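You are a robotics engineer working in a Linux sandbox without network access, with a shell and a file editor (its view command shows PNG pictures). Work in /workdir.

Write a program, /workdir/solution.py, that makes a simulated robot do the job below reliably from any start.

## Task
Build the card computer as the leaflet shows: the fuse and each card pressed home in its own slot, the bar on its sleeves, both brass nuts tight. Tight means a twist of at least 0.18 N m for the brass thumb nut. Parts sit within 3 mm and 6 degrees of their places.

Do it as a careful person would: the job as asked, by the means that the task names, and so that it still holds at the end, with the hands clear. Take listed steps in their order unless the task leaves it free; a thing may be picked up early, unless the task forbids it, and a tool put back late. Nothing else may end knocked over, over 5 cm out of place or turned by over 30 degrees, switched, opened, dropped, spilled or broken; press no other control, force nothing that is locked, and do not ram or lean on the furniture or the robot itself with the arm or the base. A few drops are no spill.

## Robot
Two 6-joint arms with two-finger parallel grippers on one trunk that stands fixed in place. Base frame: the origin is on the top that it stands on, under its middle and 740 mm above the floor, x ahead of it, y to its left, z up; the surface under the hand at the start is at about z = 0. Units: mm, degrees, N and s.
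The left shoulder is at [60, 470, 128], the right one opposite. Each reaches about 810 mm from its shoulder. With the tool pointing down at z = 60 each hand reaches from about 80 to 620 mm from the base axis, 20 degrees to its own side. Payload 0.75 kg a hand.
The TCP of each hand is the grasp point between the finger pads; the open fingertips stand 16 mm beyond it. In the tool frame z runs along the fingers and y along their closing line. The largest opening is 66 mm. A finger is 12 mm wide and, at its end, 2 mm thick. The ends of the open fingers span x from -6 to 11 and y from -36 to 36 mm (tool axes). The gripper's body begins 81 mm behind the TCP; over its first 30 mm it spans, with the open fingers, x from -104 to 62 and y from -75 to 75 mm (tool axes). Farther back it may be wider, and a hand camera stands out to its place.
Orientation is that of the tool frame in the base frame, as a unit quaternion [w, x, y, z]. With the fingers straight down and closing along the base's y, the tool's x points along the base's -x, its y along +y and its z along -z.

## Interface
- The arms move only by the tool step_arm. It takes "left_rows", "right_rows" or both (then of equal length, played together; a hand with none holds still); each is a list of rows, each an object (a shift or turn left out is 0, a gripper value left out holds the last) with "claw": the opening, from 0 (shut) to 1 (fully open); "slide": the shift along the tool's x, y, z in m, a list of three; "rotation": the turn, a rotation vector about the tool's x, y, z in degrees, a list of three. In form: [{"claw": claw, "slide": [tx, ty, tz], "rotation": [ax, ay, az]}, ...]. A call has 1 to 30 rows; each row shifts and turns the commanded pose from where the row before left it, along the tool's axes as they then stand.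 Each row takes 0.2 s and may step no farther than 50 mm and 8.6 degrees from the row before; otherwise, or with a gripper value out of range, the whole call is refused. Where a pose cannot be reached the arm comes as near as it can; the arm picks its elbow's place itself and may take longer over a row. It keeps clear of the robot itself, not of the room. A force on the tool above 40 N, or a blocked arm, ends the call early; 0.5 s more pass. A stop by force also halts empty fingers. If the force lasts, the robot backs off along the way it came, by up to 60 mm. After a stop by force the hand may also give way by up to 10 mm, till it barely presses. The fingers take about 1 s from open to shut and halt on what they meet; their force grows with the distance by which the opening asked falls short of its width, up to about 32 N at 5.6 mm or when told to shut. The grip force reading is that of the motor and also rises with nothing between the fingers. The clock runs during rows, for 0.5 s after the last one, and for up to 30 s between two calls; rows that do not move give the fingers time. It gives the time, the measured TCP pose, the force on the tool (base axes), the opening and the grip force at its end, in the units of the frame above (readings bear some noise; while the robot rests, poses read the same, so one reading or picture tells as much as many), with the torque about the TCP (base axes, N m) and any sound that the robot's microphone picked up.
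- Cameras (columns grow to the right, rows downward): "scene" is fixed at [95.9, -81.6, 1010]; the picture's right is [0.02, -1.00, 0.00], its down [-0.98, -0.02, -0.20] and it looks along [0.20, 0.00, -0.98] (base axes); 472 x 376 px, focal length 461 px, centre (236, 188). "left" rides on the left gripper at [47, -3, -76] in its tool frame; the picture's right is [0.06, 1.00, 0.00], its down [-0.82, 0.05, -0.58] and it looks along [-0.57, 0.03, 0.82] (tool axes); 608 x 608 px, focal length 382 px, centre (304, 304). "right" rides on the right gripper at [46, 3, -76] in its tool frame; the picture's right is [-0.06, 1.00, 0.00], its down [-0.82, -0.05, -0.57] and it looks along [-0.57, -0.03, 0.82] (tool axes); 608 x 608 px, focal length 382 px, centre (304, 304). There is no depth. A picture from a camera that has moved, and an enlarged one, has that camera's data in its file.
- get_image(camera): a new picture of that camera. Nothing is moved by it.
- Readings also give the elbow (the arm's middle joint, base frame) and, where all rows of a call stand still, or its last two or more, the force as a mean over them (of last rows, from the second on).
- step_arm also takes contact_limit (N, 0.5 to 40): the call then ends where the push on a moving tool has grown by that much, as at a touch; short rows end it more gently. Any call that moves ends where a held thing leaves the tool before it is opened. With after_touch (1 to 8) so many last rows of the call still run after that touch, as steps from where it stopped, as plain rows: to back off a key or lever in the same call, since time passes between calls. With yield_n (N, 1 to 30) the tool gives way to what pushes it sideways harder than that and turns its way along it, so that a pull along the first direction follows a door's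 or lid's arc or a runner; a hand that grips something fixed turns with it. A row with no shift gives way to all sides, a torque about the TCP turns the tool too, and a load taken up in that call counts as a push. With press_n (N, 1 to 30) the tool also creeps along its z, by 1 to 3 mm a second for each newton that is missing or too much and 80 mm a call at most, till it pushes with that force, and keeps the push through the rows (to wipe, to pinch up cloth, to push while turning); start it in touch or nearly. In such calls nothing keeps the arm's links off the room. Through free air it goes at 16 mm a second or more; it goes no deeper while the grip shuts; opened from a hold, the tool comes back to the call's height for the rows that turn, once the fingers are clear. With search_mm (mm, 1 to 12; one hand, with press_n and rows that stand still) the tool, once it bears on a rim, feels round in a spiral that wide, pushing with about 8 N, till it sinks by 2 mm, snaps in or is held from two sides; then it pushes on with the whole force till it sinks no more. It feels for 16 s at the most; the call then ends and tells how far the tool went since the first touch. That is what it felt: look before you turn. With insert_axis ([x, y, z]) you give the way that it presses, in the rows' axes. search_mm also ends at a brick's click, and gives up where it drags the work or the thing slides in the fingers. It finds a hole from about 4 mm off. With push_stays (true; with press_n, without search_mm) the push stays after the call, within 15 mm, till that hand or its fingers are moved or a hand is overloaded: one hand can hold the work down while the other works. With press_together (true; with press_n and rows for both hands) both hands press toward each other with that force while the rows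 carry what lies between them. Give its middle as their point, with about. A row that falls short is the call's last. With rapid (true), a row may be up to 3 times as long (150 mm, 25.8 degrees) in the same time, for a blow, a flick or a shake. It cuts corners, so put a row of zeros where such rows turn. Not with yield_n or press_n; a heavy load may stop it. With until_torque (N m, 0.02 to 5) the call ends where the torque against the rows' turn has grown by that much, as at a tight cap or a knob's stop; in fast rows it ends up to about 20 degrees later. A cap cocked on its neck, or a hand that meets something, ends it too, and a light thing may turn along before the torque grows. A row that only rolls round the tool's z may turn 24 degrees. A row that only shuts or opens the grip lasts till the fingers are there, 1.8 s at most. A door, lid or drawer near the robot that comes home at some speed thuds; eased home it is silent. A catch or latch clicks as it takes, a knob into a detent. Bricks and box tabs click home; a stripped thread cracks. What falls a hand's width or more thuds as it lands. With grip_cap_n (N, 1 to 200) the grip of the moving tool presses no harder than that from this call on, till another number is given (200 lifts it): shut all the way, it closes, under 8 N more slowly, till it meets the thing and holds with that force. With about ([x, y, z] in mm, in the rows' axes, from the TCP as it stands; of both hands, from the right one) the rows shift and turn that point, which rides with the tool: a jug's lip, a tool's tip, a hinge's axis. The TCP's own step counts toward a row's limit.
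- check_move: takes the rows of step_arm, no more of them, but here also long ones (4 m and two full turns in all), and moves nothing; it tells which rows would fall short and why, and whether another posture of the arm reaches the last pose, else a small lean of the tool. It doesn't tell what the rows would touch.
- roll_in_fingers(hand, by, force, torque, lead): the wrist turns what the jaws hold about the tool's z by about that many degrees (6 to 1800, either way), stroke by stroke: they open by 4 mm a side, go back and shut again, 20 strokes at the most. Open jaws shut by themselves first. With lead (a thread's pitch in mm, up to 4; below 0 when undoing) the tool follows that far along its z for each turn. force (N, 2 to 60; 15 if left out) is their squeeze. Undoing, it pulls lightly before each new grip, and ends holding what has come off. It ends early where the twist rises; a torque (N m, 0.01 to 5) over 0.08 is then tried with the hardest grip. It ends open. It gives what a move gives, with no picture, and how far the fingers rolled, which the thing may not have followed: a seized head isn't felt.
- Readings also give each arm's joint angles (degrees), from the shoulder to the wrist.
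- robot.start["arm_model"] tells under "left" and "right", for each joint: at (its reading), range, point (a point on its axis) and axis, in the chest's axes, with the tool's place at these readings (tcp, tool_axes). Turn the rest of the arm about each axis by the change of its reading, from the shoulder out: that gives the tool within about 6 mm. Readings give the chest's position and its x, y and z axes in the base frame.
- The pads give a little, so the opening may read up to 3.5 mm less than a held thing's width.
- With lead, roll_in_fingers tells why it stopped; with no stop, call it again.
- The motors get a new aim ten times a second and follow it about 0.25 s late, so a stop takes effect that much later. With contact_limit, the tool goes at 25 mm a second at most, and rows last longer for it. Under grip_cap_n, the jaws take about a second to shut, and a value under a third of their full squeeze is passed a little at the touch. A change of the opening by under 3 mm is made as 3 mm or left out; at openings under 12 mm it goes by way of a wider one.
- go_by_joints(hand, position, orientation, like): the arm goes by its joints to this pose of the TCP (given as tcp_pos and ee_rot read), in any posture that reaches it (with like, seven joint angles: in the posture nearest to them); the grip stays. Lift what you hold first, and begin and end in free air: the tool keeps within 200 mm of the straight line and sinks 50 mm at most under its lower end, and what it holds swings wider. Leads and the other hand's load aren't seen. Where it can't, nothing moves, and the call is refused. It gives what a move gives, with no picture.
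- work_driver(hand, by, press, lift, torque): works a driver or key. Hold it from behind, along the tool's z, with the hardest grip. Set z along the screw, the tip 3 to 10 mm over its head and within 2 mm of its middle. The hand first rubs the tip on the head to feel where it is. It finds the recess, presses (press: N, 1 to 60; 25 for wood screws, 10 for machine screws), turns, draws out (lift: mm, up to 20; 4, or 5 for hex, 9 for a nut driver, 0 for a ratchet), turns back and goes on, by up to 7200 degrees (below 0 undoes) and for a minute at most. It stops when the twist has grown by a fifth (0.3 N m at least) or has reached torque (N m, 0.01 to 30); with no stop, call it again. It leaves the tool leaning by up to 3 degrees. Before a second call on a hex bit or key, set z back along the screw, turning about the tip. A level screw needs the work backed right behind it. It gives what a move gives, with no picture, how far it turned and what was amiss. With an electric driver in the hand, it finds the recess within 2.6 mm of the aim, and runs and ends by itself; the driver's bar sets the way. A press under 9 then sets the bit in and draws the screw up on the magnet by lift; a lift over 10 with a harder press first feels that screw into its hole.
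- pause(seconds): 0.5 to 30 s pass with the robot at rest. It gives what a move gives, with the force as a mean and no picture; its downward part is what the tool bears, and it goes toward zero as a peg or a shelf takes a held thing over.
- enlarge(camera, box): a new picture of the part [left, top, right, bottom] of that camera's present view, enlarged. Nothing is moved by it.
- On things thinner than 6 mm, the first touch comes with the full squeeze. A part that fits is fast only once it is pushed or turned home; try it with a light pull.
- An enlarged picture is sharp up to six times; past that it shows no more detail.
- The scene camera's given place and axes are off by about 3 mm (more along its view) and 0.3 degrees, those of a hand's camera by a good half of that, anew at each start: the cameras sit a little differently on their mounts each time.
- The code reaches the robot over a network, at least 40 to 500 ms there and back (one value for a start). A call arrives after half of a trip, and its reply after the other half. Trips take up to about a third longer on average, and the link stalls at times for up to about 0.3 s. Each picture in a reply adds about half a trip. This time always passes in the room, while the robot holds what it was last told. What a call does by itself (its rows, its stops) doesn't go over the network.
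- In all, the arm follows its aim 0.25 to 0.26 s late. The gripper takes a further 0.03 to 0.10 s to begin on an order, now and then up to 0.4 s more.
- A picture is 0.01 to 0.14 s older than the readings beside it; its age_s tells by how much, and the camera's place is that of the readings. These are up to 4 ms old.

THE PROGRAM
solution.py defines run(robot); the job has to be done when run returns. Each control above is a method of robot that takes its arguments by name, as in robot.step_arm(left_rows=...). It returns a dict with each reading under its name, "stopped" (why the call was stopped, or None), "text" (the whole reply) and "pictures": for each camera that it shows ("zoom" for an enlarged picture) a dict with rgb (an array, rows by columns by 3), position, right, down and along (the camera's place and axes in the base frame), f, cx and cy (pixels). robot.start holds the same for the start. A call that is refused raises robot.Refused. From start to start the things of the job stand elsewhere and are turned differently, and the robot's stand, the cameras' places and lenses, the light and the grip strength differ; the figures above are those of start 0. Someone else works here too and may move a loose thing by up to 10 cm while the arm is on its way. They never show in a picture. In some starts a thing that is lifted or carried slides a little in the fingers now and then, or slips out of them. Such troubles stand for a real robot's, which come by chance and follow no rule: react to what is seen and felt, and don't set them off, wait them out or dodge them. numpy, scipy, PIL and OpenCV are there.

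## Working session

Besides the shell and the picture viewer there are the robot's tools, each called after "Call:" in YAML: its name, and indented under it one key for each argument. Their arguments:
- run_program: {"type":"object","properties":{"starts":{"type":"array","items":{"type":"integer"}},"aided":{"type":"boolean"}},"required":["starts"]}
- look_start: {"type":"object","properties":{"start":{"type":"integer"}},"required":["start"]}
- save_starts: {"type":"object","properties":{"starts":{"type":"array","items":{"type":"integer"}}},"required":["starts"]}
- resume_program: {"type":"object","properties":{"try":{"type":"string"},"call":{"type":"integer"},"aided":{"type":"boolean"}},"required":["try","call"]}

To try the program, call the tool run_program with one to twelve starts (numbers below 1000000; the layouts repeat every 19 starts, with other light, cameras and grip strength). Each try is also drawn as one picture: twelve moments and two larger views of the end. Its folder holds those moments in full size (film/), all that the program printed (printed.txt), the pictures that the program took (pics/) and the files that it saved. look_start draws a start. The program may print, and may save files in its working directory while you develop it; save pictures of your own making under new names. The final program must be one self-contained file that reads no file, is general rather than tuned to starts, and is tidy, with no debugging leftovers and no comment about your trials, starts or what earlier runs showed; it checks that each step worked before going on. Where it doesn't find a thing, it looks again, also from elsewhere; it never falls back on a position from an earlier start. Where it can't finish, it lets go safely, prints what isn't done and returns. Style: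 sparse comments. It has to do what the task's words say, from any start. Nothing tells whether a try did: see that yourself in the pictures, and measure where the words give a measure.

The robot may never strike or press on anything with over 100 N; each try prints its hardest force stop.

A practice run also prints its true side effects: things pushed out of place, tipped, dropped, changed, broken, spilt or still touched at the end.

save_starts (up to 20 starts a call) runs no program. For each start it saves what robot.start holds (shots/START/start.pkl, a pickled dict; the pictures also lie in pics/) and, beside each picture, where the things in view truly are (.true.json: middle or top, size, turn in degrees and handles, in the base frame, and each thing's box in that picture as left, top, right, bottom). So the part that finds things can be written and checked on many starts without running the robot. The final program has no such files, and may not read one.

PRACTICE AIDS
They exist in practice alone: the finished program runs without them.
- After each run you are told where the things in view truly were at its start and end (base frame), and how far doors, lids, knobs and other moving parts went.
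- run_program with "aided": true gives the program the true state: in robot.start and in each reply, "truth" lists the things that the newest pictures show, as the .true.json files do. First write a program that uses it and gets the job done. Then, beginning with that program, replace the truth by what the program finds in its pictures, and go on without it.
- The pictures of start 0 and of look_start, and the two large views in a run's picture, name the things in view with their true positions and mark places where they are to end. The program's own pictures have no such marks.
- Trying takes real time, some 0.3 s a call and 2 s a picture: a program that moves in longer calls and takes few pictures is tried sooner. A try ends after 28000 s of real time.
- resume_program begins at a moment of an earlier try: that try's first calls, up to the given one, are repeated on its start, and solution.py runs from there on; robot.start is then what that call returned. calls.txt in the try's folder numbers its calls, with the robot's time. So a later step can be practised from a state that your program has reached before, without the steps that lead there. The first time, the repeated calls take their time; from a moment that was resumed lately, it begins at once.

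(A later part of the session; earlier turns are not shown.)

```bash
cd /workdir && cat src/c_vision.py src/d_arm.py
```

```text
# ---------------------------------------------------------------- fitting models to pictures

class View:
    """A picture, the camera's pose, and the solids that hide part of it."""

    def __init__(self, picture, pose, blinds=(), gains=1.0):
        self.rgb = np.clip(picture["rgb"] * gains, 0, 255).astype(np.uint8)
        self.tones = cv2.GaussianBlur(16 * np.sqrt(self.rgb.astype(np.float32)), (0, 0), 0.9)
        self.f = picture["f"]
        self.centre = np.array([picture["cx"], picture["cy"]]) - 0.5
        self.size = np.array(self.rgb.shape[1::-1])
        self.pose = pose
        self.blinds = list(blinds)

    def project(self, points):
        local = apply(inv(self.pose), points)
        depth = np.maximum(local[..., 2], 1e-3)
        return local[..., :2] / depth[..., None] * self.f + self.centre, depth

    def rays(self, pixels):
        flat = (pixels - self.centre) / self.f
        return unit(np.c_[flat, np.ones(len(flat))]) @ self.pose[:3, :3].T

    def shows(self, points, margin=4):
        pixels, depth = self.project(points)
        inside = (depth > 15) & (pixels > margin).all(1) & (pixels < self.size - margin).all(1)
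        for shape, place in self.blinds:
            sight = apply(inv(self.pose), points[inside])
            hit = shape.cast(place, np.zeros(3), unit(sight))[0]
            inside[inside] = hit > norm(sight, axis=1)
        return inside

    def render(self, scene, pixels):
        rays = self.rays(pixels)
        distance = np.full(len(rays), np.inf)
        colour = np.tile(np.array(BENCH, float), (len(rays), 1))
        for shape, pose in scene:
            d, c = shape.cast(pose, self.pose[:3, 3], rays)
            nearer = d < distance
            distance[nearer], colour[nearer] = d[nearer], c[nearer]
        return distance, colour

    def sample(self, image, pixels):
        pixels = pixels.astype(np.float32)
        return cv2.remap(image, pixels[..., 0], pixels[..., 1], cv2.INTER_LINEAR, borderMode=cv2.BORDER_REPLICATE)

    def mask(self, tint):
        return tinted(self.rgb, *TINTS[tint])

    def blobs(self, tint):
        """Convex outlines of the patches of a tint."""
        mask, found = self.mask(tint), []
        for closing, opening in ((3, 1), (3, 5), (11, 3)):
            patches = cv2.morphologyEx(mask, cv2.MORPH_CLOSE, np.ones((closing, closing)))
            patches = cv2.morphologyEx(patches, cv2.MORPH_OPEN, np.ones((opening, opening)))
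            contours = cv2.findContours(patches, cv2.RETR_LIST, cv2.CHAIN_APPROX_SIMPLE)[0]
            hulls = [outline(c[:, 0]) for c in contours if cv2.contourArea(c, True) < -25]
            found += [h for h in hulls if all(overlap(h, other) < 0.8 for other in found)]
        return found

    def at_height(self, pixel, z):
        ray = self.rays(np.array([pixel]))[0]
        return self.pose[:3, 3] + ray * (z - self.pose[2, 3]) / min(ray[2], -0.05)


def tinted(rgb, hues, saturations, values):
    hue, saturation, value = cv2.split(cv2.cvtColor(cv2.GaussianBlur(rgb, (0, 0), 0.7).astype(np.float32), cv2.COLOR_RGB2HSV))
    return (((hue - hues[0]) % 360 <= hues[1] - hues[0]) & (saturation >= saturations[0]) & (saturation <= saturations[1])
            & (value >= values[0]) & (value <= values[1])).astype(np.uint8)


def white_balance(pictures):
    """Channel gains that give the bench its usual colour."""
    bench = np.vstack([p["rgb"][tinted(p["rgb"], (180, 235), (0.1, 0.5), (60, 220)) > 0] for p in pictures])
    return BENCH / np.median(bench, axis=0) if len(bench) > 5000 else np.ones(3)


def outline(pixels):
    return cv2.convexHull(np.float32(pixels))[:, 0]


def middle(hull):
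    m = cv2.moments(hull)
    return np.array([m["m10"], m["m01"]]) / m["m00"] if m["m00"] > 1 else hull.mean(0)


def overlap(a, b):
    both = max(cv2.intersectConvexConvex(a, b)[0], 0)
    return both / max(cv2.contourArea(a) + cv2.contourArea(b) - both, both, 1)


def expected_edges(view, shape, pose, scene):
    """Points on the model's visible edges, with the colour steps that each may show."""
    eye = view.pose[:3, 3]
    a, b = apply(pose, shape.edges[:, 0]), apply(pose, shape.edges[:, 1])
    normals = shape.edges[:, 2:] @ pose[:3, :3].T
    facing = (normals * (eye - a)[:, None]).sum(2) > 0
    crease = (normals[:, 0] * normals[:, 1]).sum(1) < 0.6
    usable = np.where(crease, facing.any(1), facing[:, 0] != facing[:, 1])
    span = norm(np.cross(b - a, unit(eye - a)), axis=1) * view.f / norm(eye - (a + b) / 2, axis=1)
    count = np.where(usable, np.minimum(np.round(span / 6 + 0.25), 40), 0).astype(int)
    edge = np.repeat(np.arange(len(a)), count)
    rank = np.arange(len(edge)) - np.repeat(np.cumsum(count) - count, count)
    along = 0.05 + 0.9 * (rank + 0.5) / count[edge]
    points = a[edge] + (b - a)[edge] * along[:, None]
    keep = view.shows(points)
    edge, along, points = edge[keep], along[keep], points[keep]
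    pixels = view.project(points)[0]
    tangent = unit(view.project(points + 0.1 * unit(b - a)[edge])[0] - pixels)
    across = tangent[:, ::-1] * [-1, 1]
    distance, colour = view.render([(shape, pose)] + scene, np.vstack([pixels + 1.2 * across, pixels - 1.2 * across]))
    tones = 16 * np.sqrt(np.where(np.isinf(distance)[:, None, None], BACKDROPS, colour[:, None])).reshape(2, -1, len(BACKDROPS), 3)
    own = norm(points - eye, axis=1)
    step = tones[0] - tones[1]
    keep = (distance.reshape(2, -1).min(0) > own - 2.5 - 0.015 * own) & (norm(step[:, 0], axis=1) > 24)
    return edge[keep], along[keep], points[keep], across[keep], unit(step[keep])


def edge_candidates(view, points, across, step, reach):
    """Offsets (px) and strengths of the best matching steps across each expected edge."""
    pixels, depth = view.project(points)
    limit = np.maximum(reach * view.f / depth, 2.5)
    half = min(int(limit.max()) + 3, 120)
    offsets = np.arange(-half, half + 1.0)
    line = pixels[:, None] + across[:, None] * offsets[:, None]
    side = across[:, None, ::-1] * [1.5, -1.5]
    profile = sum(view.sample(view.tones, line + k * side) for k in (-1, 0, 1)) / 3
    change = (profile[:, 2:] - profile[:, :-2]) / 2
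    response = (change @ step.transpose(0, 2, 1)).max(2)
    left, mid, right = response[:, :-2], response[:, 1:-1], response[:, 2:]
    likeness = mid / (norm(change[:, 1:-1], axis=2) + 1e-6)
    peak = (mid >= left) & (mid > right) & (mid > 2.5) & (np.abs(offsets[2:-2]) < limit[:, None])
    strength = np.where(peak, likeness ** 2 * mid / (np.abs(mid) + 10), 0)
    exact = offsets[2:-2] + np.where(peak, 0.5 * (left - right) / np.minimum(left - 2 * mid + right, -1e-6), 0)
    best = np.argsort(-strength, axis=1)[:, :5]
    return np.take_along_axis(exact, best, 1), np.take_along_axis(strength, best, 1)


SCATTERED = np.random.default_rng(0).normal(size=(500, 6)) * np.linspace(0.3, 1.4, 500)[:, None]


class Fit:
    def __init__(self, pose, score=0.0, count=0, information=None):
        self.pose, self.score, self.count, self.information = pose, score, count, information


def fit_model(shape, guess, views, scene, spread, pivot=None, reach=6.0):
    """Moves the model from the guess until its edges lie on those in the pictures.

    spread is the guess's standard deviation along and about the axes of the pivot, or its covariance.
    The score is the share of the expected edges that were found.
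    """
    pivot = guess if pivot is None else pivot
    prior = inv(spread if np.ndim(spread) == 2 else np.diag(np.square(np.array(spread, float))))
    x = np.zeros(6)

    def posed(state):
        return pivot @ frame(*state) @ inv(pivot) @ guess

    stages = [reach] + [r for r in (7.0, 3.0, 1.5) if r < 0.8 * reach] + [1.2]
    for stage, radius in enumerate(stages):
        pose, rows = posed(x), []
        for view in views:
            edge, _, points, across, step = expected_edges(view, shape, pose, scene)
            if len(edge) < 3:
                continue
            pixels, depth = view.project(points)
            shifted = [view.project(apply(posed(x + d) @ inv(pose), points))[0] for d in 0.01 * np.eye(6)]
            slope = np.stack([((s - pixels) * across).sum(1) / 0.01 for s in shifted], 1)
            found, strength = edge_candidates(view, points, across, step, radius)
            scale = depth / view.f
            weight = 1 / ((0.6 * scale) ** 2 + (0.12 ** 2 + (0.35 * scale) ** 2) * np.bincount(edge)[edge])
            rows.append((slope * scale[:, None], found * scale[:, None], strength, scale, weight))
        if sum(len(r[0]) for r in rows) < 12:
            return Fit(guess)
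        J, found, strength, scale, weight = (np.concatenate(c) for c in zip(*rows))

        def support(dx, blur):
            miss = found - (J @ dx)[:, None]
            return strength * np.exp(-0.5 * (miss / np.maximum(blur, 0.8 * scale)[:, None]) ** 2)

        def merit(dx, blur):
            return support(dx, blur).max(1) @ np.sqrt(weight) * np.exp(-0.01 * (x + dx) @ prior @ (x + dx))

        def refined(dx):
            for blur in np.geomspace(radius / 4, radius / 9, 6):
                share = support(dx, blur)
                share /= share.sum(1, keepdims=True) + 0.08
                information = J.T @ (J * (share.sum(1) * weight)[:, None])
                dx = np.linalg.solve(information + prior, J.T @ ((share * found).sum(1) * weight) - prior @ x)
            return dx, information

        starts = [np.zeros(6)]
        if stage == 0:
            starts += sorted(SCATTERED @ np.linalg.cholesky(inv(prior)).T, key=lambda d: -merit(d, radius / 7))[:12]
        dx, information = max(map(refined, starts), key=lambda r: merit(r[0], radius / 12))
        x = x + dx
    near = np.abs(found - (J @ dx)[:, None]) < np.maximum(0.45, 1.3 * scale)[:, None]
    return Fit(posed(x), (near & (strength > 0.15)).any(1).mean(), len(J), information)


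def board_guesses(view):
    """Poses of the board, the likeliest first, from pairs of its coloured slot labels."""
    labels = [(np.array([x - 9, 5, 20]), [view.at_height(middle(b), 20) for b in view.blobs(name)])
              for name, x in SLOT_X.items() if name != "video"]
    guesses = []
    for (a, seen_a), (b, seen_b) in itertools.combinations([l for l in labels if l[1]], 2):
        for p, q in itertools.product(seen_a, seen_b):
            scale = norm(q - p) / norm(b - a)
            if norm(b - a) > 60 and 0.8 < scale < 1.25:
                T = frame(*(p + q) / 2, rz=np.degrees(np.arctan2(*(q - p)[1::-1])))
                misses = [norm(seen - apply(T, scale * (c - (a + b) / 2)), axis=1).min() for c, seen in labels if seen]
                guesses.append((np.exp(-np.square(misses) / 100).sum(), T @ frame(*-(a + b) / 2)))
    best = [T for votes, T in sorted(guesses, key=lambda g: -g[0])[:2] if votes > 2.6]
    return [T @ frame(y=y) for T in best for y in (0, -18, 18)]


def part_guesses(part, view, scene):
    """Resting poses in which the part would cover a patch of its tint that the scene doesn't account for."""
    guesses, body = [], part.shape.pieces[0].points
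    for blob in view.blobs(part.tint):
        centre, area, trials = middle(blob), cv2.contourArea(blob), []
        if tinted(view.render(scene, centre[None])[1][None], *TINTS[part.tint]).any():
            continue
        for restings in part.restings:
            for resting in restings:
                own = apply(resting, body.mean(0))
                pose = moved(resting, view.at_height(centre, own[2]) - own)
                hull = outline(view.project(apply(pose, body))[0])
                if resting is restings[0] and not 0.15 < area / max(cv2.contourArea(hull), 1) < 4:
                    break
                trials.append((overlap(hull, blob), pose))
        trials.sort(key=lambda t: -t[0])
        kept = []
        for match, pose in trials:
            if match > max(0.4, 0.75 * trials[0][0]) and all(norm(gap(pose, T)[3:]) > 50 for _, T in kept):
                kept.append((match, pose))
        guesses += kept
    return guesses


# ---------------------------------------------------------------- the arms

class Link:
    """The connection to the robot, with its latest readings."""

    def __init__(self, robot):
        self.robot = robot
        self.state = dict(robot.start)
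        self.start_pictures = robot.start["pictures"]

    def call(self, control, **arguments):
        reply = getattr(self.robot, control)(**arguments)
        self.state.update(reply)
        return reply

    def picture(self, camera, window=None):
        if window is None:
            return self.call("get_image", camera=camera)["pictures"][camera]
        return self.call("enlarge", camera=camera, box=window)["pictures"]["zoom"]


def camera_pose(picture):
    return with_axes(picture["position"], [picture[k] for k in ("right", "down", "along")])


class Kinematics:
    """One arm's geometry. A Kalman filter learns how its readings err: joint offsets, sag, base and camera mount."""

    PRIOR = np.r_[1, 1, 1, 2.5, 2.5, 3, 2, 2.5, 4, 4, 20, 20, 4, 0.5, 0.5, 3, 0.2, 0.2, 0.3, 0.2, 0.2, 0.2]
    SCATTER = np.diag(np.square([0.3, 0.3, 0.3, 0.07, 0.07, 0.07]))

    def __init__(self, state, side):
        model = state["arm_model"][side]
        self.used = [i for i, axis in enumerate(model["axis"]) if norm(axis) > 0.5]
        chest = with_axes(state["chest position"], state["chest axes"])
        self.zero = np.array(model["at"])[self.used]
        self.limits = np.array(model["range"])[self.used]
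        self.pivots = apply(chest, np.array(model["point"])[self.used])
        self.axes = unit(np.array(model["axis"])[self.used]) @ chest[:3, :3].T
        self.rest = chest @ with_axes(model["tcp"], model["tool_axes"])
        self.wrist = apply(inv(self.rest), self.pivots[4])
        self.world = np.eye(4)
        self.errors = np.zeros(len(self.PRIOR))
        self.doubt = np.diag(np.square(self.PRIOR))

    def chain(self, q):
        """Tool pose, and the point and direction of each joint, in the robot's base frame."""
        T, points, axes = np.eye(4), [], []
        for point, axis, angle in zip(self.pivots, self.axes, q - self.zero):
            points.append(T[:3, :3] @ point + T[:3, 3])
            axes.append(T[:3, :3] @ axis)
            joint = frame(0, 0, 0, *(axis * angle))
            joint[:3, 3] = point - joint[:3, :3] @ point
            T = T @ joint
        return T @ self.rest, np.array(points), np.array(axes)

    def solve(self, pose):
        """Joint angles for a pose in the base frame, elbow up and wrist bent down; None when out of reach."""
        axes, shoulder = self.axes, self.pivots[1]
        upper, fore = self.pivots[2] - shoulder, self.pivots[4] - self.pivots[2]
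        wrist = apply(pose, self.wrist) - shoulder
        cosine = (wrist @ wrist - upper @ upper - fore @ fore) / (2 * norm(upper) * norm(fore))
        if abs(cosine) > 1:
            return None
        q = np.zeros(6)

        def turned(*joints):
            return np.linalg.multi_dot([np.eye(3)] + [frame(0, 0, 0, *(axes[j] * q[j]))[:3, :3] for j in joints])

        q[0] = angle_about(axes[0], np.cross(axes[1], UP), wrist)
        q[2] = np.degrees(np.arccos(cosine)) - angle_about(axes[2], upper, fore)
        q[1] = angle_about(axes[1], upper + turned(2) @ fore, wrist @ turned(0))
        left = turned(0, 1, 2).T @ pose[:3, :3] @ self.rest[:3, :3].T
        pointing = left @ self.rest[:3, 2]
        q[3] = angle_about(axes[3], self.rest[:3, 2], pointing)
        q[4] = angle_about(axes[4], self.rest[:3, 2], pointing @ turned(3))
        q[5] = angle_about(axes[5], axes[4], left @ axes[4] @ turned(3, 4))
        return (q + self.zero + 180) % 360 - 180

    def give(self, q, errors):
        """How far each joint truly stands from its reading."""
        T, points, axes = self.chain(q)
        masses = np.array([points[1] + points[2], points[2] + points[4], 1.2 * points[4] + 0.8 * T[:3, 3]]) / 2
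        load = [(masses[first:] - points[j]).sum(0) @ [axes[j, 1], -axes[j, 0], 0] for j, first in ((1, 0), (2, 1), (3, 2), (4, 2))]
        return errors[:6] + np.r_[0, errors[6:10] * load / 1200, 0]

    def base(self, errors):
        return self.world @ frame(*self.pivots[0]) @ frame(*errors[10:16]) @ frame(*-self.pivots[0])

    def corrected(self, q, reading, errors):
        bent = self.chain(q + self.give(q, errors))[0]
        return self.base(errors) @ bent @ inv(self.chain(q)[0]) @ reading @ frame(*errors[16:])

    def posture(self, target):
        """The joint readings that put the tool at the target; None when out of reach."""
        q = self.solve(inv(self.base(self.errors)) @ target @ inv(frame(*self.errors[16:])))
        if q is None:
            return None
        q = q - self.give(q - self.give(q, self.errors), self.errors)
        return q if (q > self.limits[:, 0] + 3).all() and (q < self.limits[:, 1] - 3).all() else None

    def predict(self, q):
        return self.base(self.errors) @ self.chain(q + self.give(q, self.errors))[0] @ frame(*self.errors[16:])

    def strain(self, target):
        """A cost that grows as the arm nears a stretched elbow, a straight wrist or a joint's limit."""
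        q = self.posture(target)
        if q is None or q[2] < 26 or q[4] < 15:
            return np.inf
        room = np.minimum(q - self.limits[:, 0], self.limits[:, 1] - q)
        return (max(0, 60 - q[2]) / 15) ** 2 + (max(0, 40 - q[4]) / 15) ** 2 + np.maximum(0, 2 - room / 8).sum() + abs(q[5]) / 300

    def uncertainty(self, q, reading):
        """Sensitivity of the tool's pose (in its own axes) to the errors, and its covariance."""
        back = inv(self.corrected(q, reading, self.errors))
        trials = self.errors + 0.01 * np.eye(len(self.errors))
        H = np.array([gap(np.eye(4), back @ self.corrected(q, reading, e)) / 0.01 for e in trials]).T
        return H, H @ self.doubt @ H.T + self.SCATTER

    def learn(self, H, covariance, change, information):
        gain = self.doubt @ H.T @ inv(covariance)
        self.errors = self.errors + gain @ change
        self.doubt = self.doubt - gain @ (covariance - inv(inv(covariance) + information)) @ gain.T


class Arm(Kinematics):
    SLACK = np.array([1.0, 1.5, 1.2, 1.4, 0.7, 0.8])

    def __init__(self, link, side):
        super().__init__(link.state, side)
        self.link, self.side = link, side
        self.mount = inv(self.rest) @ camera_pose(link.state["pictures"][side])
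        self.gains = white_balance([link.state["pictures"][side]])
        self.aim = self.reading()
        self.parked = False

    def value(self, name):
        return self.link.state[f"{self.side}_{name}"]

    def joints(self):
        return np.array(self.value("joint angles"))[self.used]

    def width(self):
        return self.value("gripper_width")

    def reading(self):
        T = frame(*self.value("tcp_pos"))
        T[:3, :3] = Rotation.from_quat(np.roll(self.value("ee_rot"), -1)).as_matrix()
        return T

    def tool(self):
        return self.corrected(self.joints(), self.reading(), self.errors)

    def find_fingers(self, picture):
        """Corrects the camera's mount by where it sees the fingers."""
        fit = fit_model(finger_outline(self.width()), np.eye(4), [View(picture, self.mount)], [],
                        [2, 2, 3, 0.15, 0.15, 0.15], self.mount, 5)
        if fit.score > 0.8:
            self.mount = inv(fit.pose) @ self.mount
        return fit.score > 0.8

    def view(self, picture):
        return View(picture, self.tool() @ self.mount, [(finger_blind(self.width()), inv(self.mount))], self.gains)

    def locate(self, view, landmark, scene):
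        """Corrects the view, and later readings, by where the picture shows the fixed landmark."""
        H, covariance = self.uncertainty(self.joints(), self.reading())
        tool = view.pose @ inv(self.mount)
        lever = apply(inv(tool), np.zeros(3))
        spread = np.c_[np.eye(3), np.radians(np.cross(np.eye(3), lever)).T]
        reach = np.clip(3 * np.sqrt(np.trace(spread @ covariance @ spread.T)), 2.5, 30)
        fit = fit_model(landmark, np.eye(4), [view], scene, covariance, tool, reach)
        change = gap(np.eye(4), inv(tool) @ inv(fit.pose) @ tool)
        if fit.score < 0.62 or fit.count < 60 or change @ inv(covariance) @ change > 60:
            return False
        self.learn(H, covariance, change, fit.information)
        view.pose = inv(fit.pose) @ view.pose
        return True

    def find_board(self, picture, board):
        """Makes the board's frame this arm's world, if the picture shows it."""
        view = self.view(picture)
        for guess in board_guesses(view):
            fit = fit_model(board, guess, [view], [], [15, 15, 20, 5, 5, 5], reach=16)
            if fit.score > 0.68 and fit.count > 150:
                eye = inv(fit.pose) @ view.pose
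                turn = frame(rz=-heading(fit.pose))
                self.world = frame(*(eye[:2, 3] - (turn @ view.pose)[:2, 3])) @ turn
                H, covariance = self.uncertainty(self.joints(), self.reading())
                self.learn(H, covariance, gap(np.eye(4), inv(self.tool()) @ eye @ inv(self.mount)), inv(100 * self.SCATTER))
                return True
        return False

    def step(self, rows, **options):
        return self.link.call("step_arm", **{f"{self.side}_rows": rows}, **options)

    def claw(self, opening, **options):
        self.step([{"claw": float(np.clip(opening / 66, 0, 1))}, {}], **options)

    def play(self, poses, rest=1, **options):
        """Commands a list of poses (as read). Returns why it stopped early, if it did."""
        poses = [T for a, b in zip([self.aim] + poses, poses) for T in line(a, b, 40, 8)]
        for first in range(0, len(poses), 26):
            chunk, before = poses[first:first + 26], self.reading()
            steps = [inv(a) @ b for a, b in zip([self.aim] + chunk, chunk)]
            rows = [{"slide": (s[:3, 3] / 1000).tolist(), "rotation": turn_of(s).tolist()} for s in steps]
            stopped = self.step(rows + [{}] * rest, **options)["stopped"]
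            if stopped:
                got = moved(self.aim, gap(before, self.reading()))
                path = [T for a, b in zip([self.aim] + chunk, chunk) for T in line(a, b, 0.5)]
                self.aim = min(path, key=lambda T: norm(gap(T, got)))
                return stopped
            self.aim = chunk[-1]
        return None

    def nudged(self, change):
        """The present command, shifted and turned in world axes."""
        return moved(self.aim, (np.reshape(np.r_[change, 0, 0, 0][:6], (2, 3)) @ self.world[:3, :3]).ravel())

    def shift(self, change, step=12.0, **options):
        return self.play(line(self.aim, self.nudged(change), step), **options)

    def swing(self, postures):
        stopped = self.play([self.chain(q)[0] for q in postures])
        if stopped:
            self.aim = self.reading()
            raise Trouble(f"the {self.side} arm was stopped on its way ({stopped})")

    def settle(self, target, tip=np.eye(4), within=0.5, tries=8):
        """Steers to the target. Every try comes in from above and from the same side, so that friction acts alike."""
        q, above = self.posture(target), self.posture(raised(target, 12))
        if q is None or above is None:
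            raise Trouble(f"the {self.side} arm cannot reach its target")
        slack = np.copysign(np.maximum(np.abs(above - q), self.SLACK), above - q)
        for attempt in range(tries):
            q = self.solve(self.nudged(gap(self.tool(), target) * (0.75 if attempt else 1)))
            if q is None:
                break
            self.swing([q + k * slack for k in (0.5, 1, 1, 0.66, 0.33, 0.13, 0)])
            miss = gap(self.tool() @ tip, target @ tip)
            if norm(miss[:2]) < within and abs(miss[2]) < 3 * within and norm(miss[3:]) < 1.5 * within:
                return True
        return False

    def lift(self, height, step=7.0):
        """Goes straight up. The joints first take up their slack, or the tool would start off sideways."""
        start, q, above = self.tool(), self.solve(self.aim), self.solve(raised(self.aim, 10))
        if q is not None and above is not None:
            self.swing([q + 0.7 * self.SLACK * np.clip((above - q) / 0.3, -1, 1)])
        for _ in range(int(height / step) + 6):
            miss = gap(self.tool(), raised(start, height))
            if miss[2] < 2 or self.shift(np.r_[0.7 * miss[:2], min(step, miss[2])], 4.0):
                break

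    def lower(self, target, tip=np.eye(4), step=8.0, limit=9.0, steer=0.5):
        """Goes straight down to the target's height, or until something is in the way. Returns the height left."""
        stalls = 0
        for _ in range(40):
            miss = gap(self.tool() @ tip, target @ tip)
            if miss[2] > -0.5 or stalls > 1:
                break
            drop = min(step if not stalls else 3.0, max(-0.9 * miss[2], 1.0))
            self.shift(np.r_[steer * np.clip(miss[:2], -1, 1), -drop], 3.0, contact_limit=limit)
            progress = gap(self.tool() @ tip, target @ tip)[2] - miss[2]
            stalls = stalls + 1 if progress < 0.35 * drop else 0
        return -miss[2]
```

```bash
cd /workdir && cat src/e_bench.py src/f_job.py; cat dev/trace.py dev/e8.py dev/build.sh dev/last.sh dev/show.py
```

```text
# ---------------------------------------------------------------- what is on the bench

CELL, CORNER, CELLS = 2.0, -600.0, 650


def cells_of(points):
    return np.clip(np.round((points[..., :2] - CORNER) / CELL).astype(int), 0, CELLS - 1)


def disc(radius):
    return cv2.getStructuringElement(cv2.MORPH_ELLIPSE, (2 * int(radius / CELL) + 1,) * 2)


def height_map(scene):
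    heights = np.zeros((CELLS, CELLS), np.float32)
    tops = [apply(pose, piece.points) for shape, pose in scene for piece in shape.pieces]
    for points in sorted(tops, key=lambda p: p[:, 2].max()):
        cv2.fillConvexPoly(heights, cv2.convexHull(cells_of(points)[:, ::-1].astype(np.int32)), float(points[:, 2].max()))
    return heights


@functools.lru_cache(None)
def hand_points(width):
    pieces = hand_pieces(width)
    return [np.vstack([p.surface(spacing) for p in pieces[i:i + 2]]) for i, spacing in ((0, 3), (2, 5), (4, 10))]


class Terrain:
    """A height map, grown by several margins."""

    MARGINS = ((0, 2, 4), (2, 4, 10), (4, 10, 20))

    def __init__(self, heights):
        self.grown = {m: cv2.dilate(heights, disc(m)) for m in (0, 2, 4, 10, 20)}

    def depth(self, points, margin):
        """How far the lowest of the points lies under the grown surface."""
        i, j = cells_of(points).T
        return (self.grown[margin][i, j] - points[:, 2]).max()

    def crowding(self, tool, width):
        """A cost for how near the hand comes to things; infinite if it touches."""
        groups = [apply(tool, points) for points in hand_points(round(width))]
        for margins, cost in zip(self.MARGINS, (np.inf, 8.0, 2.0)):
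            if any(self.depth(g, m) + k * m > 0 for g, m, k in zip(groups, margins, (0, 0.7, 0.7))):
                return cost
        return 0.0


class Bench:
    def __init__(self):
        self.board = Shape(board_pieces())
        self.parts = [Card(name) for name in ("video", "sound", "serial", "processor", "memory", "program")]
        self.parts += [Fuse(), Sleeve(ROD_X), Sleeve(-ROD_X), Bar(), Nut(ROD_X), Nut(-ROD_X)]
        self.ground = np.zeros((CELLS, CELLS), np.float32)

    def scene(self, without=None):
        return [(self.board, np.eye(4))] + [(p.shape, p.pose) for p in self.parts if p.pose is not None and p is not without]

    def terrain(self, without=None):
        return Terrain(np.maximum(self.ground, height_map(self.scene(without))))

    def chart(self, views, trunk):
        """Bounds the heights of unknown things: they rise from wherever the bare bench was never seen."""
        axis = CORNER + CELL * np.arange(CELLS)
        grid = np.stack(np.meshgrid(axis, axis, 0.0, indexing="ij"), -1)[:, :, 0]
        bare, low = np.zeros((2, CELLS, CELLS), np.uint8)
        for view in views:
            pixels, depth = view.project(grid)
            seen = (pixels > 2).all(2) & (pixels < view.size - 3).all(2) & (norm(grid - view.pose[:3, 3], axis=2) < 2 * view.pose[2, 3])
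            bare |= seen & (view.sample(view.mask("bench"), pixels) > 0)
            low |= seen & (view.sample(cv2.morphologyEx(view.mask("pink"), cv2.MORPH_OPEN, np.ones((5, 5))), pixels) > 0)
        standing = [(p.shape, p.pose) for p in self.parts if p.pose is not None and p.place()[2] > 32]
        lying = [thing for thing in self.scene() if all(thing[0] is not shape for shape, _ in standing)]
        bare = cv2.morphologyEx(bare, cv2.MORPH_OPEN, disc(4)) | (cv2.dilate(height_map(lying), disc(6)) > 0)
        low = (low & (cv2.dilate(height_map(self.scene()[1:]), disc(50)) > 0)) | (cv2.dilate(height_map(standing), disc(14)) > 0)
        covered = cv2.morphologyEx(1 - bare, cv2.MORPH_OPEN, disc(2))
        unknown = cv2.morphologyEx(covered & (1 - low), cv2.MORPH_OPEN, disc(6))
        near, inside = (CELL * cv2.distanceTransform(m, cv2.DIST_L2, 5) for m in (covered, unknown))
        self.ground = np.maximum.reduce([np.minimum(4 * near, 37), np.minimum(4 * inside, 100), np.minimum(1.6 * inside, 270)])
        self.ground[norm(grid[..., :2] - trunk[:2], axis=2) < 35] = 900

    def refit(self, part, guess, views, reach=7.0):
        pivot = guess @ frame(*part.centre)
        return fit_model(part.shape, guess, views, self.scene(part), part.spread, pivot, reach)

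    def search(self, part, views, near=None, radius=np.inf):
        """Finds the part in any of the views. Returns whether it did."""
        others = [p.place() for p in self.parts if p.name == part.name and p is not part and p.pose is not None]
        guesses = []
        for view in views:
            for match, pose in part_guesses(part, view, self.scene(part)):
                place = apply(pose, part.centre)
                sight = view.pose[:3, 3] - place
                if (sight[2] > 0.5 * norm(sight) and all(norm(place - other) > 23 for other in others)
                        and (near is None or norm(place - near) < radius)):
                    guesses.append((match - norm(sight) / 2000, pose, view))
        best, found = 0.0, None
        for match, pose, view in sorted(guesses, key=lambda g: -g[0])[:10]:
            fit = self.refit(part, pose, [view])
            if fit.score > part.least and match * fit.score ** 2 > best:
                best, found = match * fit.score ** 2, fit.pose
        if found is not None:
            part.pose = found
        return found is not None


# ---------------------------------------------------------------- the job

# Hand poses in the robot's base frame: x, y, z, yaw, tilt.
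PARKING = {"left": (190, 400, 290, -50, 0), "right": (190, -430, 290, 50, 0)}
SURVEY = {"left": [(210, 30, 270, -40, 0), (290, 130, 270, -75, 0), (170, 160, 270, -70, -8), (170, 300, 270, -45, -8),
                   (330, 400, 270, -75, -5)],
          "right": [(130, -230, 270, 10, -5), (130, -200, 270, 80, 0), (270, -130, 270, 45, 0), (320, -290, 270, 80, 5),
                    (290, -430, 270, 70, -8), (140, -400, 270, 45, -8)]}


def eased(count):
    s = np.arange(1, count + 1) / count
    return s * s * (3 - 2 * s)


class Job:
    def __init__(self, robot):
        self.link = Link(robot)
        self.arms = [Arm(self.link, side) for side in ("right", "left")]
        self.bench = Bench()

    def other(self, arm):
        return self.arms[arm is self.arms[0]]

    # ------------------------------------------------------------ getting about

    def sweep(self, arm, *postures, pace=28.0):
        """Moves through the postures, joint by joint."""
        path, q = [], arm.solve(arm.aim)
        q = arm.joints() if q is None else q
        for end in postures:
            length = norm(arm.chain(end)[0][:3, 3] - arm.chain(q)[0][:3, 3])
            count = int(1.5 * max(length / pace, np.abs(end - q).max() / 6)) + 1
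            path += [q + (end - q) * s for s in eased(count)]
            q = end
        arm.swing(path)

    def travel(self, arm, target, load=None):
        """Goes up, across and down to the target, as low as leaves room under the hand and its load."""
        terrain, start, routes = self.bench.terrain(load), arm.tool(), []
        points = hand_points(round(arm.width())) + ([apply(load.held, load.surface)] if load else [])
        for level in np.arange(0, 260, 20) + max(start[2, 3], target[2, 3]):
            corners = [raised(T, level - T[2, 3]) for T in (start, target)]
            corners = [next((q for dz in range(0, 200, 20) if (q := arm.posture(raised(T, -dz))) is not None and q[2] > 22), None)
                       for T in corners]
            if corners[0] is None or corners[1] is None:
                continue
            path = [arm.predict(corners[0] + (corners[1] - corners[0]) * s) for s in np.linspace(0, 1, 30)]
            direct = norm(gap(start, target)) < 25
            depth = max(terrain.depth(apply(T, group), 4 if direct else 20) for T in path for group in points) + (0 if direct else 15)
            routes.append((max(depth, 0), level, corners))
            if depth <= 0:
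                break
        end = arm.posture(target)
        if end is None or not routes or min(routes)[0] > 12:
            raise Trouble(f"no clear way for the {arm.side} arm")
        level, corners = min(routes)[1:]
        rise = arm.predict(corners[0])[2, 3] - start[2, 3]
        if rise > 5:
            arm.shift([0, 0, rise], 20)
        self.sweep(arm, corners[1], end)
        arm.parked = False

    def park(self, arm):
        if not arm.parked:
            x, y, z, yaw, tilt = PARKING[arm.side]
            self.travel(arm, arm.base(arm.errors) @ hand_pose((x, y, z), yaw, tilt))
            arm.parked = True

    # ------------------------------------------------------------ looking

    def look(self, arm, at=None, span=240.0, load=None):
        """A view from the hand's camera, enlarged round a point if one is given, and located by the board if it shows."""
        window = None
        if at is not None:
            whole = arm.view(self.link.start_pictures[arm.side])
            pixel, depth = whole.project(at)
            half = float(np.clip(whole.f * span / depth / 2, 51, 300))
            corner = np.clip(pixel - half, 0, whole.size - 2 * half)
            window = [int(v) for v in np.r_[corner, corner + 2 * half]]
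        view = arm.view(self.link.picture(arm.side, window))
        other = self.other(arm)
        view.blinds.append((Shape(hand_pieces(other.width())), inv(view.pose) @ other.tool()))
        view.located = arm.locate(view, self.bench.board, self.bench.scene()[1:])
        return view

    def survey(self):
        """Finds the board with each camera, then the parts and the things that stand in the way."""
        views = []
        for arm in self.arms:
            x, y, z, yaw, tilt = PARKING[arm.side]
            self.sweep(arm, arm.solve(raised(arm.reading(), max(0, 290 - arm.reading()[2, 3]))), arm.solve(hand_pose((x, y, z), yaw, tilt)))
        for arm in self.arms:
            shots = []
            for x, y, z, yaw, tilt in SURVEY[arm.side] + [PARKING[arm.side]]:
                self.sweep(arm, arm.solve(hand_pose((x, y, z), yaw, tilt)), pace=38)
                shots.append((self.link.picture(arm.side), dict(self.link.state)))
            arm.parked = True
            arm.gains = white_balance([picture for picture, _ in shots])
            if not any(arm.find_fingers(picture) for picture, _ in shots):
                raise Trouble(f"the {arm.side} camera doesn't show its fingers")
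            if not any(arm.find_board(picture, self.bench.board) for picture in self.replay(shots)):
                raise Trouble(f"the {arm.side} camera doesn't show the computer")
            for picture in self.replay(shots):
                arm.locate(arm.view(picture), self.bench.board, [])
            views += [arm.view(picture) for picture in self.replay(shots)]
        for part in self.bench.parts:
            self.bench.search(part, views)
        self.bench.chart(views, self.arms[0].base(self.arms[0].errors)[:3, 3])

    def replay(self, shots):
        """Yields earlier pictures, each with the readings put back to what they were then."""
        now = self.link.state
        try:
            for picture, self.link.state in shots:
                yield picture
        finally:
            self.link.state = now

    def watch(self, arm, part):
        """Brings the other hand's camera to where it has a clear sight of the part."""
        watcher, terrain, spots = self.other(arm), self.bench.terrain(), []
        point = apply(part.pose, part.tip)
        side = 1 if watcher.side == "left" else -1
        hand = np.vstack([apply(arm.tool(), g[::8]) for g in hand_points(round(arm.width()))]
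                         + [np.linspace(*apply(arm.base(arm.errors), arm.chain(arm.joints())[1][[2, 4]]), 12)])
        hiding = self.bench.scene(part) + [(Shape(hand_pieces(arm.width())), arm.tool())]
        marks = apply(part.pose, part.surface[::len(part.surface) // 40 + 1])
        for bearing, distance, height in itertools.product(range(60, 151, 15), (210, 260, 320), (110, 160)):
            offset = apply(frame(rz=side * bearing), [distance, 0, height])
            pose = hand_pose(point + offset, side * bearing + 180, np.degrees(np.arctan2(distance + 20, height + 40)) - 32)
            cost = watcher.strain(pose) + abs(bearing - 120) / 60 + distance / 100
            if cost < np.inf:
                own = np.vstack([apply(pose, g[::8]) for g in hand_points(66)])
                if terrain.depth(own, 20) < -20 and norm(own[:, None] - hand, axis=2).min() > 70:
                    eye = (pose @ watcher.mount)[:3, 3]
                    hidden = np.min([shape.cast(T, eye, unit(marks - eye))[0] for shape, T in hiding], 0) < norm(marks - eye, axis=1) - 3
                    spots.append((cost + 6 * hidden.mean(), pose))
        if spots:
            self.travel(watcher, min(spots, key=lambda s: s[0])[1])
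        return bool(spots)

    def sight(self, arm, part):
        """Views of the part from the working hand and, if it is watching, from the other."""
        watcher = self.other(arm)
        views = [self.look(arm)]
        if not watcher.parked:
            views.append(self.look(watcher, part.place(), part.span))
        return [view for view in views if view.located]

    # ------------------------------------------------------------ picking up

    def plan(self, part, goals):
        """The cheapest arm, grip and goal pose for taking the part from where it is."""
        terrain, known, plans = self.bench.terrain(part), {}, []

        def cost(arm, pose, width, rise):
            key = arm.side, width, rise, pose.round(1).tobytes()
            if key not in known:
                known[key] = np.inf if pose[2, 2] > -0.2 else arm.strain(pose)
                if known[key] < np.inf:
                    known[key] += terrain.crowding(pose, width) + arm.strain(raised(pose, rise))
            return known[key]

        for arm, grip in itertools.product(self.arms, part.grips):
            taking = grip.cost + cost(arm, part.pose @ grip.pose, grip.opening, part.pull + 25)
            if taking < np.inf:
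                plans += [(taking + cost(arm, goal @ grip.pose, grip.width + 8, part.entry + 30), arm, grip, goal) for goal in goals]
        return min(plans, key=lambda p: p[0], default=(np.inf, None, None, None))

    def fetch(self, part):
        """Picks the part up. Returns the arm that holds it, and the pose that it is to get."""
        for _ in range(6):
            cost, arm, grip, goal = self.plan(part, [part.goal @ twin for twin in part.twins])
            if cost == np.inf:
                raise Trouble(f"the {part.name} is out of reach")
            self.park(self.other(arm))
            self.travel(arm, raised(part.pose @ grip.pose @ frame(z=-22), 26))
            arm.claw(66)
            view, expected = self.look(arm), part.pose
            fit = self.bench.refit(part, part.pose, [view], 12)
            if fit.score > part.least:
                part.pose = fit.pose
            elif not self.bench.search(part, [view], part.place(), 130):
                raise Trouble(f"the {part.name} is not where it was")
            if norm(gap(expected, part.pose)) > 14:
                continue
            target = part.pose @ grip.pose
            arm.claw(grip.opening)
            arm.settle(raised(target, 22), within=1.0, tries=4)
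            arm.lower(target)
            arm.claw(0)
            part.held = inv(grip.pose)
            if -4 < arm.width() - grip.width < 2:
                arm.lift(part.pull)
                return arm, grip, goal
            arm.claw(grip.opening)
            arm.shift([0, 0, 40])
        raise Trouble(f"the {part.name} could not be picked up")

    # ------------------------------------------------------------ fitting

    def align(self, arm, part, goal):
        """Brings the held part over its place, and measures how it sits in the fingers."""
        self.travel(arm, raised(goal, part.entry + part.hover) @ inv(part.held), part)
        part.pose = arm.tool() @ part.held
        self.watch(arm, part)
        views = self.sight(arm, part)
        part.pose = arm.tool() @ part.held
        fit = fit_model(part.shape, part.pose, views, self.bench.scene(part), [2.5, 0.4, 2.5, 1.5, 3.5, 1], arm.tool() @ frame(z=11), 10)
        if fit.score < part.least:
            raise Trouble(f"the {part.name} doesn't show in the hand")
        part.held = inv(arm.tool()) @ fit.pose
        arm.settle(raised(goal, part.entry + 4) @ inv(part.held), part.held @ frame(*part.tip))

    def release(self, arm, grip):
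        arm.claw(grip.width + 10)
        arm.shift([0, 0, 40])


import pickle,os,time,traceback
np.set_printoptions(precision=1,suppress=True,linewidth=200)
_L=open('log.txt','w'); _N={'calls':0,'t':0,'im':0}
def vec(T): return gap(np.eye(4),T)
def log(*a): print('[%d %.0fs]'%(_N['calls'],_N['t']),*[('%.2f'%x if isinstance(x,(float,np.floating)) else x) for x in a],file=_L,flush=True)
def overlay(view,shape,T,scene):
    im=np.ascontiguousarray((255*(view.rgb[:,:,::-1]/255)**.8).astype(np.uint8))
    e,_,P,ac,st=expected_edges(view,shape,T,list(scene))
    if len(e):
        fo,s=edge_candidates(view,P,ac,st,1.2); px,d=view.project(P); good=((abs(fo)<np.maximum(.45*view.f/d,1.3)[:,None])&(s>.15)).any(1)
        for q,a,g in zip(px,ac,good):
            t=a[::-1]*[1,-1]*1.2; cv2.line(im,tuple(np.round((q-t)*16).astype(int)),tuple(np.round((q+t)*16).astype(int)),(0,255,255) if g else (255,0,255),1,cv2.LINE_AA,4)
    return im
_call=Link.call
def _c(self,control,**k):
    r=_call(self,control,**k); _N['calls']+=1; _N['t']=r.get('time',_N['t'])
    if r.get('stopped'): log('   STOP',r['stopped'][:130])
    snd=[l for l in r.get('text','').split('\n') if any(w in l.lower() for w in('sound','click','thud','crack','felt','rolled','sank','short'))]
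    if snd: log('   TEXT',' | '.join(snd)[:400])
    return r
Link.call=_c
_fit=fit_model; _N['quiet']=0
def fit_model(shape,guess,views,scene,spread,pivot=None,reach=6.0):
    f=_fit(shape,guess,views,scene,spread,pivot,reach)
    if not _N['quiet'] and 0<len(shape.pieces)<12 and len(shape.edges)>6:
        _N['im']+=1; n='f%03d'%_N['im']; log('  fit',n,f.score,f.count,'moved',gap(guess,f.pose),'at',vec(f.pose))
        if views: cv2.imwrite(n+'.jpg',np.hstack([overlay(v,shape,f.pose,scene) for v in views]))
        pickle.dump(([(cv2.imencode('.png',v.rgb)[1],v.f,v.centre,v.pose,v.blinds) for v in views],shape,guess,scene,spread,pivot,reach,f.pose),open(n+'.pkl','wb'))
    return f
def _wrap(cls,name,pre=None,post=None,quiet=False):
    g=getattr(cls,name,None)
    if g is None: return
    def w(self,*a,**k):
        if pre: pre(self,*a,**k)
        _N['quiet']+=quiet
        try: r=g(self,*a,**k)
        except Trouble as e:
            if not getattr(e,'seen',0): log('TROUBLE in',name,e); e.seen=1
            raise
        finally: _N['quiet']-=quiet
        if post: post(self,r,*a,**k)
        return r
    setattr(cls,name,w)
def _miss(s,target,tip=np.eye(4),*a,**k): return gap(s.tool()@tip,target@tip)
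def _c0(s,*a,**k): _N['c0']=_N['calls']
_wrap(Arm,'settle',_c0,lambda s,r,*a,**k:log('  settle',r,_N['calls']-_N['c0'],_miss(s,*a,**k)))
_wrap(Arm,'lower',_c0,lambda s,r,*a,**k:log('  lower',_N['calls']-_N['c0'],_miss(s,*a,**k),'F',np.array(s.value('wrist_force'))))
_wrap(Arm,'claw',None,lambda s,r,o,**k:log('  claw',o,s.width(),s.value('finger_force')) if o<1 else 0)
_wrap(Arm,'locate',lambda s,v,*a:_N.__setitem__('b',v.pose),lambda s,r,v,*a:0 if _N['quiet'] or r and norm(vec(v.pose@inv(_N['b'])))<1.5 else log('  locate',s.side,r,vec(v.pose@inv(_N['b']))))
_wrap(Bench,'search',None,lambda s,r,p,*a,**k:log('  search',p.name,r,vec(p.pose) if r else ''),True)
_wrap(Job,'survey',None,None,True)
_wrap(Job,'plan',None,lambda s,r,p,*a,**k:log(' plan',p.name,r[0],*([r[1].side,'pick',r[1].posture(p.pose@r[2].pose),'put',r[1].posture(r[3]@r[2].pose),'lean',180-lean(r[3]@r[2].pose)] if r[0]<np.inf else [])))
_wrap(Job,'travel')
_wrap(Job,'watch',None,lambda s,r,a,p,*b:log('  watch',r,s.other(a).tool()[:3,3]))
_wrap(Job,'fetch',lambda s,p,*a,**k:log('FETCH',p.name))
_wrap(Job,'align',lambda s,a,p,*b,**k:log('ALIGN',p.name))
_J=open('joints.txt','w')
def _rec(s,r,*a,**k):
    qa,qr=s.solve(s.aim),s.solve(s.reading())
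    if qa is not None and qr is not None: print(_N['calls'],int(s.side=='left'),int(bool(r)),*np.r_[qa,qr,s.value('wrist_force'),s.value('wrist_torque'),vec(s.tool())[:3]].round(3),file=_J,flush=True)
_wrap(Arm,'play',None,_rec)
def _l0(s,*a,**k): _N['l0']=s.tool(); _N['c0']=_N['calls']
_wrap(Arm,'lift',_l0,lambda s,r,*a,**k:log('  lift',_N['calls']-_N['c0'],gap(_N['l0'],s.tool())))
def snap(job,name):
    r=job.link.robot; job.link.robot=None; pickle.dump((job,dict(_N)),open(f'job_{name}.pkl','wb')); job.link.robot=r; log('SNAP',name)
def unsnap(robot,path):
    job,n=pickle.load(open('/workdir/runs/'+path,'rb')); job.link.robot=robot; job.link.state.update({k:v for k,v in robot.start.items() if k!='pictures'}); return job
import sys,types
_M=types.ModuleType(__name__); _M.__dict__.update(globals())
_dump=pickle.dump; _load=pickle.load
class _P:
    @staticmethod
    def dump(o,f): sys.modules[__name__]=_M; _dump(o,f)
    @staticmethod
    def load(f): sys.modules[__name__]=_M; return _load(f)
pickle=_P
def run(robot):
  try:
    job=Job(robot); job.survey()
    for part in job.bench.parts[:2]:
        arm,grip,goal=job.fetch(part); job.align(arm,part,goal); tip=part.held@frame(*part.tip)
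        def see(n):
            part.pose=arm.tool()@part.held; log(n,vec(part.pose)); f=fit_model(part.shape,part.pose,job.sight(arm,part),job.bench.scene(part),[2, 0.4, 2, 1.5, 2, 1], arm.tool() @ frame(z=11),6); return f
        left=arm.lower(goal@inv(part.held),tip); snap(job,part.name[:3])
        if left>12: return
        a0=arm.aim
        for k in range(22):
            F=np.array(arm.value('wrist_force')); log('F',F,np.array(arm.value('wrist_torque'))*10,vec(arm.tool()@part.held),gap(a0,arm.aim)[:3])
            if F[2]>35: break
            if arm.shift(np.r_[np.clip(.25*F[:2],-1.5,1.5),-np.clip(.25*(37-F[2]),0,2)],1): break
        f=see('pressed'); arm.play([a0]); 
        part.pose=f.pose; job.release(arm,grip); part.pose=job.bench.refit(part,part.pose,job.sight(arm,part),5).pose
  except Exception: log(traceback.format_exc())
#!/bin/bash
# build.sh [extra files] : concatenates src/*.py (minus z_*) and extras into solution.py
cd /workdir; cat src/*.py "$@" > solution.py; python3 -m py_compile solution.py
#!/bin/bash
# last.sh [from-line] : log of the newest run
cat $(ls -dt /workdir/runs/* | head -1)/log.txt | grep -v '  search' | tail -n +${1:-1} | cut -c1-${2:-260} | sed 's/  */ /g'
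import sys,cv2,numpy as np,glob,os
run=sys.argv[1]; run=max(glob.glob('/workdir/runs/*'),key=os.path.getmtime) if run=='.' else glob.glob('/workdir/runs/'+run+'*')[0]
cols,size=int(sys.argv[2]),int(sys.argv[3]); ims=[];lab=[]
for n in sys.argv[4:]:
    im=cv2.imread(f'{run}/f{int(n):03d}.jpg') if n.isdigit() else cv2.imread(sorted(glob.glob(f'{run}/{n}*'))[0])
    for k in range(0,im.shape[1],608) if n.isdigit() else [0]: ims.append(im[:,k:k+608] if n.isdigit() else im); lab.append(n)
from mos import mosaic
mosaic(ims,cols,size,out='/workdir/pics/a.png',labels=lab)
```

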